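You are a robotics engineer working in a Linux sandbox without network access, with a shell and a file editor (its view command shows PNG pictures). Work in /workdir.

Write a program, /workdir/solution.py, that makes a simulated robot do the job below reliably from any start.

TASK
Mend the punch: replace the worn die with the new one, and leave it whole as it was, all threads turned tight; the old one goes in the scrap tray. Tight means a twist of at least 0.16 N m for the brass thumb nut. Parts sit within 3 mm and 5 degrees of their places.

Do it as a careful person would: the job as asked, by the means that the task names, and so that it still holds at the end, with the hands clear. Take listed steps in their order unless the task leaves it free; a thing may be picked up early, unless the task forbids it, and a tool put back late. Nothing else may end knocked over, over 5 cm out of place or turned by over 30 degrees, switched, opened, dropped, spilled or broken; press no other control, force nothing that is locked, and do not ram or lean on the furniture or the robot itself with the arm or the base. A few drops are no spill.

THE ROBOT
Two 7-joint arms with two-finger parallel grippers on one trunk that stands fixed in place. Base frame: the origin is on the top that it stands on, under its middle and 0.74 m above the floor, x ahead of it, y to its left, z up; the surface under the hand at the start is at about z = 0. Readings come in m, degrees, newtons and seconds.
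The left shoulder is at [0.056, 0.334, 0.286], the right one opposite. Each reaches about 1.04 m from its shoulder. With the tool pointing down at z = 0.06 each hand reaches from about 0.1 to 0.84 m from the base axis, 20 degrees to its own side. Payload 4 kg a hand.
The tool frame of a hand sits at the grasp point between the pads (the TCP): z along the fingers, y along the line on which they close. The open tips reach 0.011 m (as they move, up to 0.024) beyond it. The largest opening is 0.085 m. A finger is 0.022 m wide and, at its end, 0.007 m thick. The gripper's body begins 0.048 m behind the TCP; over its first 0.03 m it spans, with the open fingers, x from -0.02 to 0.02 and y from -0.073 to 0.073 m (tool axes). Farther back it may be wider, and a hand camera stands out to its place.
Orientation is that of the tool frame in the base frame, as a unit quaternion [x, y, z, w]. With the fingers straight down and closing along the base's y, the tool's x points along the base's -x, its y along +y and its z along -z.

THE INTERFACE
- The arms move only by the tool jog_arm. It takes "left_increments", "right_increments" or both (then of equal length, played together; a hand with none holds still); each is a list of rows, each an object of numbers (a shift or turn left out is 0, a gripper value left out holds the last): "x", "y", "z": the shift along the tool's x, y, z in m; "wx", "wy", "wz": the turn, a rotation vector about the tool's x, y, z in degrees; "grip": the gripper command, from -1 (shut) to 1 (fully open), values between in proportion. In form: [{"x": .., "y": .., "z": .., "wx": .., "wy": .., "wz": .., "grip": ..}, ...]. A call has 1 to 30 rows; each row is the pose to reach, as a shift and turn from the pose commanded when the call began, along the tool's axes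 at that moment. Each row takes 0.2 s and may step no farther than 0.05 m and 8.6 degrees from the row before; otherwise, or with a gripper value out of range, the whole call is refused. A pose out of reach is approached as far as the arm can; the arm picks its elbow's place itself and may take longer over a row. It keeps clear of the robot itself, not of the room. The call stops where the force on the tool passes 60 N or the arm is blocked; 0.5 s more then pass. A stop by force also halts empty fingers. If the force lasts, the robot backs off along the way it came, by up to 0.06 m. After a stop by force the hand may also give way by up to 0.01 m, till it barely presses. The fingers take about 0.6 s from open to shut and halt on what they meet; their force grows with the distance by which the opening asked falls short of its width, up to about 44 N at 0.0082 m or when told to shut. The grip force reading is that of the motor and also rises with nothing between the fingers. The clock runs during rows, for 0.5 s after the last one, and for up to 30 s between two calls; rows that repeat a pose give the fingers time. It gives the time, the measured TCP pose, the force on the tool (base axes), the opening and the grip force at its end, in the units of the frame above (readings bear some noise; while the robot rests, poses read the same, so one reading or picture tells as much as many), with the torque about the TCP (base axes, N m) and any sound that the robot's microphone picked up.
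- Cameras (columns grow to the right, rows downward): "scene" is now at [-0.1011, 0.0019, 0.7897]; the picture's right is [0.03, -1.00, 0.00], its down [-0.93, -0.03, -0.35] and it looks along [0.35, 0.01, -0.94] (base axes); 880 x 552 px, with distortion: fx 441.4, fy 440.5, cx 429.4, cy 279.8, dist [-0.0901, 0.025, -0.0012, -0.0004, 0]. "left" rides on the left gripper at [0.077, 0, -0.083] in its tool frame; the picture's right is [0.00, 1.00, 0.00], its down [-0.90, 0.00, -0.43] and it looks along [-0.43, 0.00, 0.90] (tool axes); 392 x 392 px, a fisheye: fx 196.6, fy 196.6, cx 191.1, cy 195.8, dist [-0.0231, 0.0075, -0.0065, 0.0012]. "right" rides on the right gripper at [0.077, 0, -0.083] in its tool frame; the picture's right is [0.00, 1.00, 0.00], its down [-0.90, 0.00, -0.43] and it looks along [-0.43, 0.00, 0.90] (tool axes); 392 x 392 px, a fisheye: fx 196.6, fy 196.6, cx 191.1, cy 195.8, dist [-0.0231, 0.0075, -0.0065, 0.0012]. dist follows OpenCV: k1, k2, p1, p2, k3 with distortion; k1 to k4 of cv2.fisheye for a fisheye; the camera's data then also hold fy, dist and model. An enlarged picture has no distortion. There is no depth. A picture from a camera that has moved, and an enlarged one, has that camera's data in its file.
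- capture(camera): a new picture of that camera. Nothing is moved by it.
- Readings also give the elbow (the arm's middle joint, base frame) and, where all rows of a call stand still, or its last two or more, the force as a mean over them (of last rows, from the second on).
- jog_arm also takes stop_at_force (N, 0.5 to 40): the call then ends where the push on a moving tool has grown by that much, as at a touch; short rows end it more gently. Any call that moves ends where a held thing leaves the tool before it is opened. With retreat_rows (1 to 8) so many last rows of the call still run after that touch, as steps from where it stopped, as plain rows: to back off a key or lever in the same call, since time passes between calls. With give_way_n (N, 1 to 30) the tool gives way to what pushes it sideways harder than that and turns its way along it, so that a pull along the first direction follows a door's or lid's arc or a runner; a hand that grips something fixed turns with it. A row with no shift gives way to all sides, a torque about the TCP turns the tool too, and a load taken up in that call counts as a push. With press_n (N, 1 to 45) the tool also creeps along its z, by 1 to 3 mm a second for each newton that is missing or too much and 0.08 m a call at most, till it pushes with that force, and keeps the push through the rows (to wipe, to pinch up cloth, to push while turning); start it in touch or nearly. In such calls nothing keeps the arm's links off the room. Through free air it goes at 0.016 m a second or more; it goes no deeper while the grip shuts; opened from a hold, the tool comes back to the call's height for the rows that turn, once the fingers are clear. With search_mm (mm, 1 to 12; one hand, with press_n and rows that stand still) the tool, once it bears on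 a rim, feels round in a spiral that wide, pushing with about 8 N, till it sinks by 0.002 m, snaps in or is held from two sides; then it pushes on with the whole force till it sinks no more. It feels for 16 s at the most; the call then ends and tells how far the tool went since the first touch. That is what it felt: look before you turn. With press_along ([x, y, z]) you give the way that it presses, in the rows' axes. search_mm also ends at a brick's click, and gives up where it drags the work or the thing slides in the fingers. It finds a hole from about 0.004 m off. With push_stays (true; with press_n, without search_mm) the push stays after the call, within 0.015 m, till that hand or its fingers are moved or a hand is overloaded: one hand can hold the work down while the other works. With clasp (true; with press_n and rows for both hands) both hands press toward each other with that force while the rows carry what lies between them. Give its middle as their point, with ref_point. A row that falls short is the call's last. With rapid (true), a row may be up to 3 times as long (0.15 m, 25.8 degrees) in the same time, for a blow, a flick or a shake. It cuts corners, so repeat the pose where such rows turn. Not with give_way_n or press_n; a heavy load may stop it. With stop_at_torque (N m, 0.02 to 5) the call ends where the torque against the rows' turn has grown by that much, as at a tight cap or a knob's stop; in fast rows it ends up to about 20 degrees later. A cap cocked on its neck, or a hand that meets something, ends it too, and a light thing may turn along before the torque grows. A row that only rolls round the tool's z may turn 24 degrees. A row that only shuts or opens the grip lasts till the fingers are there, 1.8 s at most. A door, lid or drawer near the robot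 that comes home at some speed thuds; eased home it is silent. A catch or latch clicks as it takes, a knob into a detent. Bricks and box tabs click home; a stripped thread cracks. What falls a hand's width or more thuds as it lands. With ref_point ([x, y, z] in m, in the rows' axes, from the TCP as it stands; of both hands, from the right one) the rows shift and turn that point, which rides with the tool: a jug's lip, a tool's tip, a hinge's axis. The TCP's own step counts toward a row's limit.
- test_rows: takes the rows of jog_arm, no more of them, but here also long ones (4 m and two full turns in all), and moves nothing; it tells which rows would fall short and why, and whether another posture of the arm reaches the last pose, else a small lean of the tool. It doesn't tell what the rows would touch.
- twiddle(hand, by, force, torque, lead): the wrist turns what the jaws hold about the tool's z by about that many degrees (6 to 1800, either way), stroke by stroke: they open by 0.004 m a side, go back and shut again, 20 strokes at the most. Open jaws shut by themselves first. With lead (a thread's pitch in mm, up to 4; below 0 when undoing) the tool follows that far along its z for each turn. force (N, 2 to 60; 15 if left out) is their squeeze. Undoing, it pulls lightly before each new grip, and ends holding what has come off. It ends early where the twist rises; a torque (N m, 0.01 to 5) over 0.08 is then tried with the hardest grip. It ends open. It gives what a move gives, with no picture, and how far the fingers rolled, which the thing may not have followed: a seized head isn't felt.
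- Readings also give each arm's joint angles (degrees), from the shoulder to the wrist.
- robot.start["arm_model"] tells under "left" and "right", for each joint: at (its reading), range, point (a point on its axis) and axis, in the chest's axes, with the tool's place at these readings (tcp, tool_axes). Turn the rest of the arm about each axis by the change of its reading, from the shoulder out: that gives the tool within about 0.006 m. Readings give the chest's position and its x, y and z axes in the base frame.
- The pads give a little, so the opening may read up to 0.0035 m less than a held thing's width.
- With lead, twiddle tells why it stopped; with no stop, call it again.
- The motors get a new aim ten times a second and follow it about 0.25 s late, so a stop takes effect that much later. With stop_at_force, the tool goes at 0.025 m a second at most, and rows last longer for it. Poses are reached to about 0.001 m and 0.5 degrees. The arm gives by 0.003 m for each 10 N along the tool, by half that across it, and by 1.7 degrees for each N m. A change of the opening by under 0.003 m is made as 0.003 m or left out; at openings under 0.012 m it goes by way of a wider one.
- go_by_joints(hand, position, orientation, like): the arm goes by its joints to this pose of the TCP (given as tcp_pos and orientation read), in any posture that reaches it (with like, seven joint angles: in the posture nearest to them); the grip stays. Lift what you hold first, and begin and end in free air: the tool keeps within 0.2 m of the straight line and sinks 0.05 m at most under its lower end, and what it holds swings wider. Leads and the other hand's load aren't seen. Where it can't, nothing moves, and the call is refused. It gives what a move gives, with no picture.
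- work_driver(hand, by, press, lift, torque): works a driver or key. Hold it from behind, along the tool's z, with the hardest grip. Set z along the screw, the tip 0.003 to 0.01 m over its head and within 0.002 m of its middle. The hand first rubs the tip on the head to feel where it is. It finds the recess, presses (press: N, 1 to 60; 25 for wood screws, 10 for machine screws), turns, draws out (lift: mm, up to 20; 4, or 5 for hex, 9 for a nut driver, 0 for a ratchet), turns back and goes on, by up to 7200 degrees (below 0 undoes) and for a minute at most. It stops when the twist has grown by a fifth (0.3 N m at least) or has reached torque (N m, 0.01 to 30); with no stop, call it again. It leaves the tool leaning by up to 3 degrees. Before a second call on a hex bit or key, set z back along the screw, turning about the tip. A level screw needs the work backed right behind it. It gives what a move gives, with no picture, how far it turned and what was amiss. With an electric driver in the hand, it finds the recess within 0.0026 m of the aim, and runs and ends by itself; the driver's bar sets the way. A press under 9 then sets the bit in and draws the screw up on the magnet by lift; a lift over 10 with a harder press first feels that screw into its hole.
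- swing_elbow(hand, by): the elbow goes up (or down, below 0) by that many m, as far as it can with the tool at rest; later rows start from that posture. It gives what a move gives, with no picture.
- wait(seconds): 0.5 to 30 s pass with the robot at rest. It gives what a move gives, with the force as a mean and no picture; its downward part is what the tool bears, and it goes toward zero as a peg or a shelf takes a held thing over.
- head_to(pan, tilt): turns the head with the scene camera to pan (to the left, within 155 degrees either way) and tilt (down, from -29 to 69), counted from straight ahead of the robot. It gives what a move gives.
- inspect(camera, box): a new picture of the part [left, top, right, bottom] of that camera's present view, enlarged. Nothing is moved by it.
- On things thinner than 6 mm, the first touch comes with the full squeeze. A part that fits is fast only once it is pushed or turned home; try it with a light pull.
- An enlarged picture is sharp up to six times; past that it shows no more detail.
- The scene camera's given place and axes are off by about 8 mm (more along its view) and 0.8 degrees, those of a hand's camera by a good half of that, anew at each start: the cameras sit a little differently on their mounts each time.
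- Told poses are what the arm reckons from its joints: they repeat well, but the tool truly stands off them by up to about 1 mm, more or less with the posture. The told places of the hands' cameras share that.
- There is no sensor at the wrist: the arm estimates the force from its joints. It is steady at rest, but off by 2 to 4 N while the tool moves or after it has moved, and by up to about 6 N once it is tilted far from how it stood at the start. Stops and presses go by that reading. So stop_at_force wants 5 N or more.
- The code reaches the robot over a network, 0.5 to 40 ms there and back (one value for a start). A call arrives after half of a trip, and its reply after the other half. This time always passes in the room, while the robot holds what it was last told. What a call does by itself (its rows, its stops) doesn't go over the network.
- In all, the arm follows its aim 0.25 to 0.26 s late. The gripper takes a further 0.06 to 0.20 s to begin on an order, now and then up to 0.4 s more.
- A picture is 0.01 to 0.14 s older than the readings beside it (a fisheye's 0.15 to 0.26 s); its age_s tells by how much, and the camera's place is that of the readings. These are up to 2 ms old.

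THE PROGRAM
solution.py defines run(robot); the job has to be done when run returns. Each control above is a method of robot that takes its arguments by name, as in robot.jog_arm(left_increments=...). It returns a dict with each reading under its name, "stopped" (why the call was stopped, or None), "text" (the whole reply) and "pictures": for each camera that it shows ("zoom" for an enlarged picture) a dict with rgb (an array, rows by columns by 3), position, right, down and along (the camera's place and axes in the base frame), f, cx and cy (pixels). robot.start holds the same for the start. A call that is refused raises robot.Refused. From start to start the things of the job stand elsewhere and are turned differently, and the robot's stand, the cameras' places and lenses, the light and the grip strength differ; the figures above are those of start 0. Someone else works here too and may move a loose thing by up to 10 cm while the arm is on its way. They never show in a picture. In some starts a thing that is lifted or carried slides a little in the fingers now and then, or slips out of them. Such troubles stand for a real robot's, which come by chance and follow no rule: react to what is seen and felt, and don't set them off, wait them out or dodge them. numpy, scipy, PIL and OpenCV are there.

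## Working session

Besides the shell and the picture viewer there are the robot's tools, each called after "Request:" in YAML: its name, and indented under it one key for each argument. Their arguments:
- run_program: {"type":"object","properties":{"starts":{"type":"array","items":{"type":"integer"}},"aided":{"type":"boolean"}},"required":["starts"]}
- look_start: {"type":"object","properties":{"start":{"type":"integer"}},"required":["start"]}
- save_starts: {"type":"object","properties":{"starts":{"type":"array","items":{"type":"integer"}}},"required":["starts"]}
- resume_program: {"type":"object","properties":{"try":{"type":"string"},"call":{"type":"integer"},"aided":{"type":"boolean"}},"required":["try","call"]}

Start 0 reads:
time_s: 0.0
left_tcp_pos: [0.3967, 0.2339, 0.3374]
left_orientation: [-0.001, 1.0, 0.002, 0.002]
left_force: [0.0, -0.2, 0.1]
left_torque: [0.03, 0.0, 0.01]
left_gripper_width: 0.0852
left_gripper_force: 0.0
left_joint angles: [-43.5, 27.7, -89.7, 93.5, 28.1, 86.8, 132.0]
left_elbow: [0.189, 0.4689, 0.6608]
right_tcp_pos: [0.3716, -0.0576, 0.3089]
right_orientation: [0.0, 1.0, 0.0, 0.0]
right_force: [0.0, 0.0, 0.0]
right_torque: [0.0, 0.0, 0.0]
right_gripper_width: 0.0852
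right_gripper_force: 0.1
right_joint angles: [32.5, 15.5, -11.2, 88.4, 3.1, 76.5, 136.0]
right_elbow: [0.1571, -0.275, 0.6922]
chest position: [0.0, -0.0004, 0.2858]
chest axes: [[1.0, 0.0004, 0.0], [-0.0004, 1.0, 0.0], [0.0, 0.0, 1.0]]
head pan, tilt: [1.8, 69.2]
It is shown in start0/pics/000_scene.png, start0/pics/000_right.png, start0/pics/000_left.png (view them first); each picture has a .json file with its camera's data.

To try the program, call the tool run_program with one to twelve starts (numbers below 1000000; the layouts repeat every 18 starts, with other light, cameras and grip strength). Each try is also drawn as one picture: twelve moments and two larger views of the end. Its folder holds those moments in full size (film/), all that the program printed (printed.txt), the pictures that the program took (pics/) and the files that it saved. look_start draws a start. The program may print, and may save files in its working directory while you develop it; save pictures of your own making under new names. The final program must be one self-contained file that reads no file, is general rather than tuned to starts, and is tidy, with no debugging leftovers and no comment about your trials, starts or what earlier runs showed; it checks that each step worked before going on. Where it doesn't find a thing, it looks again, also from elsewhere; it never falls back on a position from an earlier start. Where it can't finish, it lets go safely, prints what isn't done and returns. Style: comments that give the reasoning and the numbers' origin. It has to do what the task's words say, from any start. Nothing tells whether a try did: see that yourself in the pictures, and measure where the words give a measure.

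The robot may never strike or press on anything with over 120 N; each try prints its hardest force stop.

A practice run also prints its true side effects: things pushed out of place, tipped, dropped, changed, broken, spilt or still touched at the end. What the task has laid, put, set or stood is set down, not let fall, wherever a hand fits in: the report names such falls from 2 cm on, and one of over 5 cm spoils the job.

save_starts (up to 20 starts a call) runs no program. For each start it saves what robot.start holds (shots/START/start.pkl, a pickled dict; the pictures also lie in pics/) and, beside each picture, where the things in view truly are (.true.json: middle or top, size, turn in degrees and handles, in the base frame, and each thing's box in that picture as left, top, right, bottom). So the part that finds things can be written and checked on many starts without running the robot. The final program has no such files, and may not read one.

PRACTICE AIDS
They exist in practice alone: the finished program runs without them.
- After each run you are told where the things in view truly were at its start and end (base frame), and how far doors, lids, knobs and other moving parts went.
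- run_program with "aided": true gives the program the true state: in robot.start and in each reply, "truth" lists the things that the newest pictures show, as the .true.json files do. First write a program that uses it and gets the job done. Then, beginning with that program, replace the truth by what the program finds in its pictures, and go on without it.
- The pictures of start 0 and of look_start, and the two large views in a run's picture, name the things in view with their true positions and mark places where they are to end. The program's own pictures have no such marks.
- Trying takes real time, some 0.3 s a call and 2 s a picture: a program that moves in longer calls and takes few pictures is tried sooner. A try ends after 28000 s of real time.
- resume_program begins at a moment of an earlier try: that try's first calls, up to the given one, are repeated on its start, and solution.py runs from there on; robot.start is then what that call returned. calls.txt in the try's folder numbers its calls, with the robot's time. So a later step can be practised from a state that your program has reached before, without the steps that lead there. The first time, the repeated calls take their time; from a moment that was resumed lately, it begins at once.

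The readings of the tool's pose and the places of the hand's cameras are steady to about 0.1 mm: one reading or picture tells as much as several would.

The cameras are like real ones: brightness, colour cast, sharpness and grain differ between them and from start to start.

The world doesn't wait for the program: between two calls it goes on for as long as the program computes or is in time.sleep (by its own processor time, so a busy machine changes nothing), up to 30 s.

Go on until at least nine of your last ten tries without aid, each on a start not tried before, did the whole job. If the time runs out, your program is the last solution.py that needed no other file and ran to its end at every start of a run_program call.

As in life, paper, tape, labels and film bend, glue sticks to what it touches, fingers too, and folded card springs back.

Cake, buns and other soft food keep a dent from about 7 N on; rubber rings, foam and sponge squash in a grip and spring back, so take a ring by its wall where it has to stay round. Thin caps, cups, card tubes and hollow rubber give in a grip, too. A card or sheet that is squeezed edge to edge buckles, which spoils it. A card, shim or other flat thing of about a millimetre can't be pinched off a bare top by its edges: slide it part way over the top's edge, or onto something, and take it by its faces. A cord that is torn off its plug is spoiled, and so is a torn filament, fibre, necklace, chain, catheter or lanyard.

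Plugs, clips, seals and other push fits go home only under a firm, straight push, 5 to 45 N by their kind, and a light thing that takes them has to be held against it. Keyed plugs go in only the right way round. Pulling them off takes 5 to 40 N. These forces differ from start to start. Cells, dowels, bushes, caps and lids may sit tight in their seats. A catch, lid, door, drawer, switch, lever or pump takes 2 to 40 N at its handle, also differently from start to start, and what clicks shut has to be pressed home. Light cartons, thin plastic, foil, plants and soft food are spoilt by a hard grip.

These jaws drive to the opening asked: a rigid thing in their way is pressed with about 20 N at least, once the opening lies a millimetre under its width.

```bash
cd /workdir; ls -laR . | head -50; cat start0/pics/*.json; nproc; free -g
```

```text
.:
total 16
drwxr-xr-x  4 agent agent 4096 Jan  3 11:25 .
drwxr-xr-x 22 root  root  4096 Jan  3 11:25 ..
drwxr-xr-x  2 agent agent 4096 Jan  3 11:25 pics
drwxr-xr-x  3 agent agent 4096 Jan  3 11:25 start0

./pics:
total 8
drwxr-xr-x 2 agent agent 4096 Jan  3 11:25 .
drwxr-xr-x 4 agent agent 4096 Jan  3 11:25 ..

./start0:
total 12
drwxr-xr-x 3 agent agent 4096 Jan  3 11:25 .
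drwxr-xr-x 4 agent agent 4096 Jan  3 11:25 ..
drwxr-xr-x 2 agent agent 4096 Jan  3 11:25 pics

./start0/pics:
total 992
drwxr-xr-x 2 agent agent   4096 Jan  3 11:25 .
drwxr-xr-x 3 agent agent   4096 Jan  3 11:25 ..
-rw-r--r-- 1 agent agent    266 Jan  1  1970 000_left.json
-rw-r--r-- 1 agent agent 218756 Jan  1  1970 000_left.png
-rw-r--r-- 1 agent agent    271 Jan  1  1970 000_right.json
-rw-r--r-- 1 agent agent 202713 Jan  1  1970 000_right.png
-rw-r--r-- 1 agent agent    278 Jan  1  1970 000_scene.json
-rw-r--r-- 1 agent agent 566280 Jan  1  1970 000_scene.png
{"position": [0.3204, 0.2331, 0.4205], "right": [-0.002, 1.0, 0.004], "down": [0.9014, 0.0, 0.4331], "along": [0.4331, 0.0044, -0.9014], "f": 196.6, "cx": 191.1, "cy": 195.8, "fy": 196.6, "dist": [-0.0231, 0.0075, -0.0065, 0.0012], "model": "fisheye", "age_s": 0.25}{"position": [0.2947, -0.0564, 0.3926], "right": [0.0, 1.0, -0.0008], "down": [0.9032, 0.0003, 0.4293], "along": [0.4293, -0.0007, -0.9032], "f": 196.6, "cx": 191.1, "cy": 195.8, "fy": 196.6, "dist": [-0.0231, 0.0075, -0.0065, 0.0012], "model": "fisheye", "age_s": 0.229}{"position": [-0.1011, 0.0019, 0.7897], "right": [0.0322, -0.9995, 0.0], "down": [-0.9346, -0.0301, -0.3545], "along": [0.3543, 0.0114, -0.9351], "f": 441.4, "cx": 429.4, "cy": 279.8, "fy": 440.5, "dist": [-0.0901, 0.025, -0.0012, -0.0004, 0], "model": "radial", "age_s": 0.105}2
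               total        used        free      shared  buff/cache   available
Mem:               3           0           3           0           0           3
Swap:              0           0           0
```

View /workdir/start0/pics/000_scene.png

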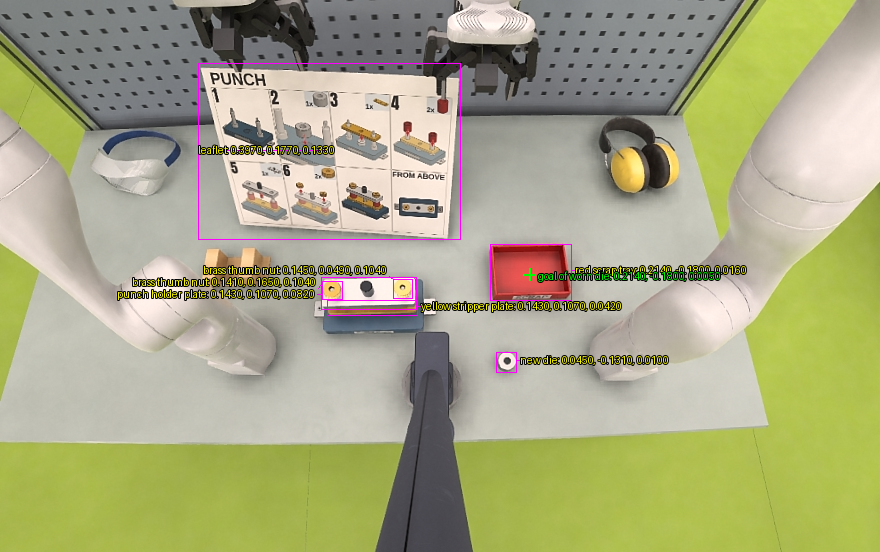

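View /workdir/start0/pics/000_right.png

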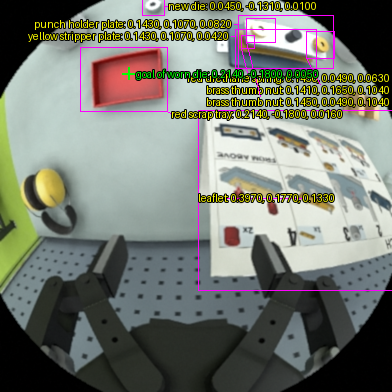

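View /workdir/start0/pics/000_left.png

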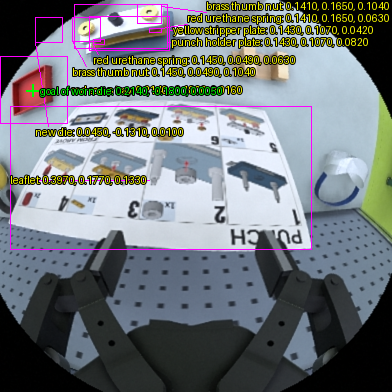

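Request:
save_starts:
  starts: [0,1,2,3,4,5,6,7,8,9,10,11,12,13,14,15,16,17]

```text
shots/0: start.pkl, pics/000_scene.true.json, pics/000_right.true.json, pics/000_left.true.json
shots/1: start.pkl, pics/000_scene.true.json, pics/000_right.true.json, pics/000_left.true.json
shots/2: start.pkl, pics/000_scene.true.json, pics/000_right.true.json, pics/000_left.true.json
shots/3: start.pkl, pics/000_scene.true.json, pics/000_right.true.json, pics/000_left.true.json
shots/4: start.pkl, pics/000_scene.true.json, pics/000_right.true.json, pics/000_left.true.json
shots/5: start.pkl, pics/000_scene.true.json, pics/000_right.true.json, pics/000_left.true.json
shots/6: start.pkl, pics/000_scene.true.json, pics/000_right.true.json, pics/000_left.true.json
shots/7: start.pkl, pics/000_scene.true.json, pics/000_right.true.json, pics/000_left.true.json
shots/8: start.pkl, pics/000_scene.true.json, pics/000_right.true.json, pics/000_left.true.json
shots/9: start.pkl, pics/000_scene.true.json, pics/000_right.true.json, pics/000_left.true.json
shots/10: start.pkl, pics/000_scene.true.json, pics/000_right.true.json, pics/000_left.true.json
shots/11: start.pkl, pics/000_scene.true.json, pics/000_right.true.json, pics/000_left.true.json
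shots/12: start.pkl, pics/000_scene.true.json, pics/000_right.true.json, pics/000_left.true.json
shots/13: start.pkl, pics/000_scene.true.json, pics/000_right.true.json, pics/000_left.true.json
shots/14: start.pkl, pics/000_scene.true.json, pics/000_right.true.json, pics/000_left.true.json
shots/15: start.pkl, pics/000_scene.true.json, pics/000_right.true.json, pics/000_left.true.json
shots/16: start.pkl, pics/000_scene.true.json, pics/000_right.true.json, pics/000_left.true.json
shots/17: start.pkl, pics/000_scene.true.json, pics/000_right.true.json, pics/000_left.true.json
```

```bash
cd /workdir; cat > solution.py <<'EOF'
import numpy as np
def run(robot):
    print({k:v for k,v in robot.start.items() if k not in ('pictures',)})
    for box in ([195,55,465,245],[205,80,335,165],[325,85,465,170],[215,155,345,240],[335,160,460,240],[305,260,445,345],[480,340,535,385],[190,235,285,290]):
        r=robot.inspect(camera='scene',box=box)
        print(r['text'], r['pictures']['zoom']['rgb'].shape, {k:v for k,v in r['pictures']['zoom'].items() if k!='rgb'})
EOF
```

```text
(no output)
```

Request:
run_program:
  starts: [0]
  aided: true

```text
start 0: the program ran to its end; ended at 0 s after 8 calls; force stops 0; side effects: none; picture: runs/002_start0/film.png
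truly, at the start (base frame, m): new die middle [0.045, -0.131, 0.01], turned -87.0 degrees; yellow stripper plate middle [0.143, 0.107, 0.042], turned -88.0 degrees; red urethane spring middle [0.141, 0.165, 0.063], turned -88.0 degrees; red urethane spring middle [0.145, 0.049, 0.063], turned -88.0 degrees; punch holder plate middle [0.143, 0.107, 0.082], turned -88.0 degrees; brass thumb nut middle [0.141, 0.165, 0.104], turned -88.0 degrees; brass thumb nut middle [0.145, 0.049, 0.104], turned -88.0 degrees; scrap tray top [0.214, -0.18, 0.005], turned -88.0 degrees; leaflet middle [0.397, 0.177, 0.133], turned -94.0 degrees; red scrap tray middle [0.214, -0.18, 0.016], turned -88.0 degrees
truly, at the end (base frame, m): new die middle [0.045, -0.131, 0.01], turned -87.0 degrees; yellow stripper plate middle [0.143, 0.107, 0.042], turned -88.0 degrees; red urethane spring middle [0.141, 0.165, 0.063], turned -88.0 degrees; red urethane spring middle [0.145, 0.049, 0.063], turned -88.0 degrees; punch holder plate middle [0.143, 0.107, 0.082], turned -88.0 degrees; brass thumb nut middle [0.141, 0.165, 0.104], turned -88.0 degrees; brass thumb nut middle [0.145, 0.049, 0.104], turned -88.0 degrees; scrap tray top [0.214, -0.18, 0.005], turned -88.0 degrees; leaflet middle [0.397, 0.177, 0.133], turned -94.0 degrees; red scrap tray middle [0.214, -0.18, 0.016], turned -88.0 degrees
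3717, -0.0576, 0.023], 'tool_axes': [[-1.0, 0.0, 0.0002], [0.0, 1.0, -0.0003], [-0.0002, -0.0003, -1.0]]}}}
2.74 times; it has an f, cx and cy of its own (548, 880, 3) {'position': array([-0.1011,  0.0019,  0.7897]), 'right': array([ 0.0319, -0.9995,  0.    ]), 'down': array([-0.9346, -0.0298, -0.3545]), 'along': array([ 0.3543,  0.0113, -0.9351]), 'f': 1209.4, 'cx': 725.3, 'cy': 644.0, 'age_s': 0.112}
5.98 times; it has an f, cx and cy of its own (548, 880, 3) {'position': array([-0.1011,  0.0019,  0.7897]), 'right': array([ 0.0318, -0.9995,  0.    ]), 'down': array([-0.9346, -0.0297, -0.3545]), 'along': array([ 0.3543,  0.0113, -0.9351]), 'f': 2640.6, 'cx': 1421.8, 'cy': 1242.6, 'age_s': 0.118}
6.16 times; it has an f, cx and cy of its own (548, 880, 3) {'position': array([-0.1011,  0.0019,  0.7897]), 'right': array([ 0.0318, -0.9995,  0.    ]), 'down': array([-0.9346, -0.0297, -0.3545]), 'along': array([ 0.3543,  0.0113, -0.9351]), 'f': 2720.7, 'cx': 656.5, 'cy': 1228.7, 'age_s': 0.125}
6.21 times; it has an f, cx and cy of its own (548, 880, 3) {'position': array([-0.1011,  0.0019,  0.7897]), 'right': array([ 0.0318, -0.9995,  0.    ]), 'down': array([-0.9346, -0.0297, -0.3545]), 'along': array([ 0.3543,  0.0113, -0.9351]), 'f': 2742.9, 'cx': 1387.2, 'cy': 797.1, 'age_s': 0.099}
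6.75 times; it has an f, cx and cy of its own (548, 880, 3) {'position': array([-0.1011,  0.0019,  0.7897]), 'right': array([ 0.0318, -0.9995,  0.    ]), 'down': array([-0.9346, -0.0297, -0.3545]), 'along': array([ 0.3543,  0.0113, -0.9351]), 'f': 2979.8, 'cx': 657.6, 'cy': 818.0, 'age_s': 0.116}
6.23 times; it has an f, cx and cy of its own (548, 880, 3) {'position': array([-0.1011,  0.0019,  0.7897]), 'right': array([ 0.0318, -0.9995,  0.    ]), 'down': array([-0.9346, -0.0297, -0.3545]), 'along': array([ 0.3543,  0.0113, -0.9351]), 'f': 2750.2, 'cx': 782.3, 'cy': 130.6, 'age_s': 0.122}
11.88 times; it has an f, cx and cy of its own (548, 880, 3) {'position': array([-0.1011,  0.0019,  0.7897]), 'right': array([ 0.0318, -0.9995,  0.    ]), 'down': array([-0.9346, -0.0297, -0.3545]), 'along': array([ 0.3543,  0.0113, -0.9351]), 'f': 5245.2, 'cx': -496.1, 'cy': -719.6, 'age_s': 0.129}
8.80 times; it has an f, cx and cy of its own (548, 880, 3) {'position': array([-0.1011,  0.0019,  0.7897]), 'right': array([ 0.0318, -0.9995,  0.    ]), 'down': array([-0.9346, -0.0297, -0.3545]), 'along': array([ 0.3543,  0.0113, -0.9351]), 'f': 3886.3, 'cx': 2163.1, 'cy': 429.4, 'age_s': 0.113}
```

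```bash
cd /workdir; ls -R runs | head -40; cat runs/002_start0/printed.txt | head -c 9000; cat shots/0/pics/000_scene.true.json
```

```text
runs:
002_start0

runs/002_start0:
calls.txt
film
film.png
pics
printed.txt
solution.py

runs/002_start0/film:
00_0s.png
01_0s.png
02_0s.png
03_0s.png
04_0s.png
05_0s.png
06_0s.png
07_0s.png
08_0s.png
09_0s.png
10_0s.png
11_0s.png

runs/002_start0/pics:
000_left.json
000_left.png
000_right.json
000_right.png
000_scene.json
000_scene.png
001_zoom.json
001_zoom.png
002_zoom.json
002_zoom.png
003_zoom.json
003_zoom.png
004_zoom.json
004_zoom.png
{'stopped': None, 'text': 'time_s: 0.0\nleft_tcp_pos: [0.3967, 0.2339, 0.3374]\nleft_orientation: [-0.001, 1.0, 0.002, 0.002]\nleft_force: [0.0, -0.2, 0.1]\nleft_torque: [0.03, 0.0, 0.01]\nleft_gripper_width: 0.0852\nleft_gripper_force: 0.0\nleft_joint angles: [-43.5, 27.7, -89.7, 93.5, 28.1, 86.8, 132.0]\nleft_elbow: [0.189, 0.4689, 0.6608]\nright_tcp_pos: [0.3716, -0.0576, 0.3089]\nright_orientation: [0.0, 1.0, 0.0, 0.0]\nright_force: [0.0, 0.0, 0.0]\nright_torque: [0.0, 0.0, 0.0]\nright_gripper_width: 0.0852\nright_gripper_force: 0.1\nright_joint angles: [32.5, 15.5, -11.2, 88.4, 3.1, 76.5, 136.0]\nright_elbow: [0.1571, -0.275, 0.6922]\nchest position: [0.0, -0.0004, 0.2858]\nchest axes: [[1.0, 0.0004, 0.0], [-0.0004, 1.0, 0.0], [0.0, 0.0, 1.0]]\nhead pan, tilt: [1.8, 69.2]', 'time_s': 0.0, 'left_tcp_pos': [0.3967, 0.2339, 0.3374], 'left_orientation': [-0.001, 1.0, 0.002, 0.002], 'left_force': [0.0, -0.2, 0.1], 'left_torque': [0.03, 0.0, 0.01], 'left_gripper_width': 0.0852, 'left_gripper_force': 0.0, 'left_joint angles': [-43.5, 27.7, -89.7, 93.5, 28.1, 86.8, 132.0], 'left_elbow': [0.189, 0.4689, 0.6608], 'right_tcp_pos': [0.3716, -0.0576, 0.3089], 'right_orientation': [0.0, 1.0, 0.0, 0.0],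 'right_force': [0.0, 0.0, 0.0], 'right_torque': [0.0, 0.0, 0.0], 'right_gripper_width': 0.0852, 'right_gripper_force': 0.1, 'right_joint angles': [32.5, 15.5, -11.2, 88.4, 3.1, 76.5, 136.0], 'right_elbow': [0.1571, -0.275, 0.6922], 'chest position': [0.0, -0.0004, 0.2858], 'chest axes': [[1.0, 0.0004, 0.0], [-0.0004, 1.0, 0.0], [0.0, 0.0, 1.0]], 'head pan, tilt': [1.8, 69.2], 'truth': [{'name': 'new die', 'centre': [0.045, -0.131, 0.01], 'size': [0.032, 0.032, 0.02], 'yaw': -87.0, 'tilt': 0, 'foot_top_z': [0.0, 0.02]}, {'name': 'yellow stripper plate', 'centre': [0.143, 0.107, 0.042], 'size': [0.156, 0.044, 0.01], 'yaw': -88.0, 'tilt': 0, 'foot_top_z': [0.037, 0.047]}, {'name': 'red urethane spring', 'centre': [0.141, 0.165, 0.063], 'size': [0.03, 0.03, 0.032], 'yaw': -88.0, 'tilt': 0, 'foot_top_z': [0.047, 0.079]}, {'name': 'red urethane spring', 'centre': [0.145, 0.049, 0.063], 'size': [0.03, 0.03, 0.032], 'yaw': -88.0, 'tilt': 0, 'foot_top_z': [0.047, 0.079]}, {'name': 'punch holder plate', 'centre': [0.143, 0.107, 0.082], 'size': [0.156, 0.048, 0.082], 'yaw': -88.0, 'tilt': 0, 'foot_top_z': [0.041, 0.123]}, {'name': 'brass thumb nut', 'centre': [0.141, 0.165, 0.104], 'size': [0.03, 0.03, 0.017], 'yaw': -88.0, 'tilt': 0, 'foot_top_z': [0.096, 0.113]}, {'name': 'brass thumb nut', 'centre': [0.145, 0.049, 0.104], 'size': [0.03, 0.03, 0.017], 'yaw': -88.0, 'tilt': 0, 'foot_top_z': [0.096, 0.113]}, {'name': 'scrap tray', 'top': [0.214, -0.18, 0.005], 'size': [0.13, 0.09], 'yaw': -88.0}, {'name': 'leaflet', 'centre': [0.397, 0.177, 0.133], 'size': [0.42, 0.193, 0.265], 'yaw': -94.0, 'tilt': 0, 'foot_top_z': [0.0, 0.265]}, {'name': 'red scrap tray', 'centre': [0.214, -0.18, 0.016], 'size': [0.14, 0.1, 0.032], 'yaw': -88.0, 'tilt': 0, 'foot_top_z': [0.0, 0.032]}], 'arm_model':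 {'left': {'at': [-43.53, 27.69, -89.74, 93.46, 28.05, 86.84, 132.02], 'range': [[-175.0, 175.0], [-126.0, 126.0], [-175.0, 175.0], [2.0, 145.0], [-175.0, 175.0], [-117.0, 117.0], [-175.0, 175.0]], 'point': [[0.06, 0.33, -0.1283], [0.0563, 0.3339, 0.0], [0.1228, 0.4058, 0.1863], [0.1896, 0.4693, 0.3756], [0.3252, 0.3111, 0.367], [0.396, 0.2326, 0.3611], [0.3965, 0.2331, 0.1936]], 'axis': [[0.0, 0.0, -1.0], [-0.6888, 0.725, 0.0], [0.3368, 0.32, 0.8855], [0.6388, 0.6132, -0.4646], [0.6701, -0.7402, -0.0556], [0.7415, 0.6709, 0.0056], [0.0038, 0.0042, -1.0]], 'slides': [False, False, False, False, False, False, False], 'tcp': [0.3971, 0.2337, 0.0516], 'tool_axes': [[-1.0, -0.002, -0.0038], [-0.002, 1.0, 0.0042], [0.0038, 0.0042, -1.0]]}, 'right': {'at': [32.5, 15.49, -11.23, 88.36, 3.07, 76.47, 135.95], 'range': [[-175.0, 175.0], [-126.0, 126.0], [-175.0, 175.0], [2.0, 145.0], [-175.0, 175.0], [-117.0, 117.0], [-175.0, 175.0]], 'point': [[0.06, -0.33, -0.1283], [0.0629, -0.3345, 0.0], [0.1137, -0.3097, 0.2028], [0.1567, -0.2749, 0.4058], [0.298, -0.1294, 0.3574], [0.3719, -0.0577, 0.3325], [0.3717, -0.0576, 0.1651]], 'axis': [[0.0, 0.0, 1.0], [-0.5372, 0.8434, 0.0], [-0.2252, -0.1435, -0.9637], [-0.6852, 0.7265, 0.052], [-0.6988, -0.6759, 0.2343], [-0.6952, 0.7188, -0.0001], [0.0002, 0.0003, 1.0]], 'slides': [False, False, False, False, False, False, False], 'tcp': [0.3717, -0.0576, 0.023], 'tool_axes': [[-1.0, 0.0, 0.0002], [0.0, 1.0, -0.0003], [-0.0002, -0.0003, -1.0]]}}}
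2.74 times; it has an f, cx and cy of its own (548, 880, 3) {'position': array([-0.1011,  0.0019,  0.7897]), 'right': array([ 0.0319, -0.9995,  0.    ]), 'down': array([-0.9346, -0.0298, -0.3545]), 'along': array([ 0.3543,  0.0113, -0.9351]), 'f': 1209.4, 'cx': 725.3, 'cy': 644.0, 'age_s': 0.112}
5.98 times; it has an f, cx and cy of its own (548, 880, 3) {'position': array([-0.1011,  0.0019,  0.7897]), 'right': array([ 0.0318, -0.9995,  0.    ]), 'down': array([-0.9346, -0.0297, -0.3545]), 'along': array([ 0.3543,  0.0113, -0.9351]), 'f': 2640.6, 'cx': 1421.8, 'cy': 1242.6, 'age_s': 0.118}
6.16 times; it has an f, cx and cy of its own (548, 880, 3) {'position': array([-0.1011,  0.0019,  0.7897]), 'right': array([ 0.0318, -0.9995,  0.    ]), 'down': array([-0.9346, -0.0297, -0.3545]), 'along': array([ 0.3543,  0.0113, -0.9351]), 'f': 2720.7, 'cx': 656.5, 'cy': 1228.7, 'age_s': 0.125}
6.21 times; it has an f, cx and cy of its own (548, 880, 3) {'position': array([-0.1011,  0.0019,  0.7897]), 'right': array([ 0.0318, -0.9995,  0.    ]), 'down': array([-0.9346, -0.0297, -0.3545]), 'along': array([ 0.3543,  0.0113, -0.9351]), 'f': 2742.9, 'cx': 1387.2, 'cy': 797.1, 'age_s': 0.099}
6.75 times; it has an f, cx and cy of its own (548, 880, 3) {'position': array([-0.1011,  0.0019,  0.7897]), 'right': array([ 0.0318, -0.9995,  0.    ]), 'down': array([-0.9346, -0.0297, -0.3545]), 'along': array([ 0.3543,  0.0113, -0.9351]), 'f': 2979.8, 'cx': 657.6, 'cy': 818.0, 'age_s': 0.116}
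6.23 times; it has an f, cx and cy of its own (548, 880, 3) {'position': array([-0.1011,  0.0019,  0.7897]), 'right': array([ 0.0318, -0.9995,  0.    ]), 'down': array([-0.9346, -0.0297, -0.3545]), 'along': array([ 0.3543,  0.0113, -0.9351]), 'f': 2750.2, 'cx': 782.3, 'cy': 130.6, 'age_s': 0.122}
11.88 times; it has an f, cx and cy of its own (548, 880, 3) {'position': array([-0.1011,  0.0019,  0.7897]), 'right': array([ 0.0318, -0.9995,  0.    ]), 'down': array([-0.9346, -0.0297, -0.3545]), 'along': array([ 0.3543,  0.0113, -0.9351]), 'f': 5245.2, 'cx': -496.1, 'cy': -719.6, 'age_s': 0.129}
8.80 times; it has an f, cx and cy of its own (548, 880, 3) {'position': array([-0.1011,  0.0019,  0.7897]), 'right': array([ 0.0318, -0.9995,  0.    ]), 'down': array([-0.9346, -0.0297, -0.3545]), 'along': array([ 0.3543,  0.0113, -0.9351]), 'f': 3886.3, 'cx': 2163.1, 'cy': 429.4, 'age_s': 0.113}
{"time_s": 0.0, "things": [{"name": "new die", "centre": [0.045, -0.131, 0.01], "size": [0.032, 0.032, 0.02], "yaw": -87.0, "tilt": 0, "foot_top_z": [0.0, 0.02], "box": [496, 352, 516, 372]}, {"name": "yellow stripper plate", "centre": [0.143, 0.107, 0.042], "size": [0.156, 0.044, 0.01], "yaw": -88.0, "tilt": 0, "foot_top_z": [0.037, 0.047], "box": [327, 300, 417, 315]}, {"name": "red urethane spring", "centre": [0.141, 0.165, 0.063], "size": [0.03, 0.03, 0.032], "yaw": -88.0, "tilt": 0, "foot_top_z": [0.047, 0.079]}, {"name": "red urethane spring", "centre": [0.145, 0.049, 0.063], "size": [0.03, 0.03, 0.032], "yaw": -88.0, "tilt": 0, "foot_top_z": [0.047, 0.079]}, {"name": "punch holder plate", "centre": [0.143, 0.107, 0.082], "size": [0.156, 0.048, 0.082], "yaw": -88.0, "tilt": 0, "foot_top_z": [0.041, 0.123], "box": [321, 277, 416, 309]}, {"name": "brass thumb nut", "centre": [0.141, 0.165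, 0.104], "size": [0.03, 0.03, 0.017], "yaw": -88.0, "tilt": 0, "foot_top_z": [0.096, 0.113], "box": [322, 281, 342, 299]}, {"name": "brass thumb nut", "centre": [0.145, 0.049, 0.104], "size": [0.03, 0.03, 0.017], "yaw": -88.0, "tilt": 0, "foot_top_z": [0.096, 0.113], "box": [393, 279, 412, 298]}, {"name": "scrap tray", "top": [0.214, -0.18, 0.005], "size": [0.13, 0.09], "yaw": -88.0}, {"name": "leaflet", "centre": [0.397, 0.177, 0.133], "size": [0.42, 0.193, 0.265], "yaw": -94.0, "tilt": 0, "foot_top_z": [0.0, 0.265], "box": [198, 63, 460, 239]}, {"name": "red scrap tray", "centre": [0.214, -0.18, 0.016], "size": [0.14, 0.1, 0.032], "yaw": -88.0, "tilt": 0, "foot_top_z": [0.0, 0.032], "box": [490, 244, 571, 300]}]}
```

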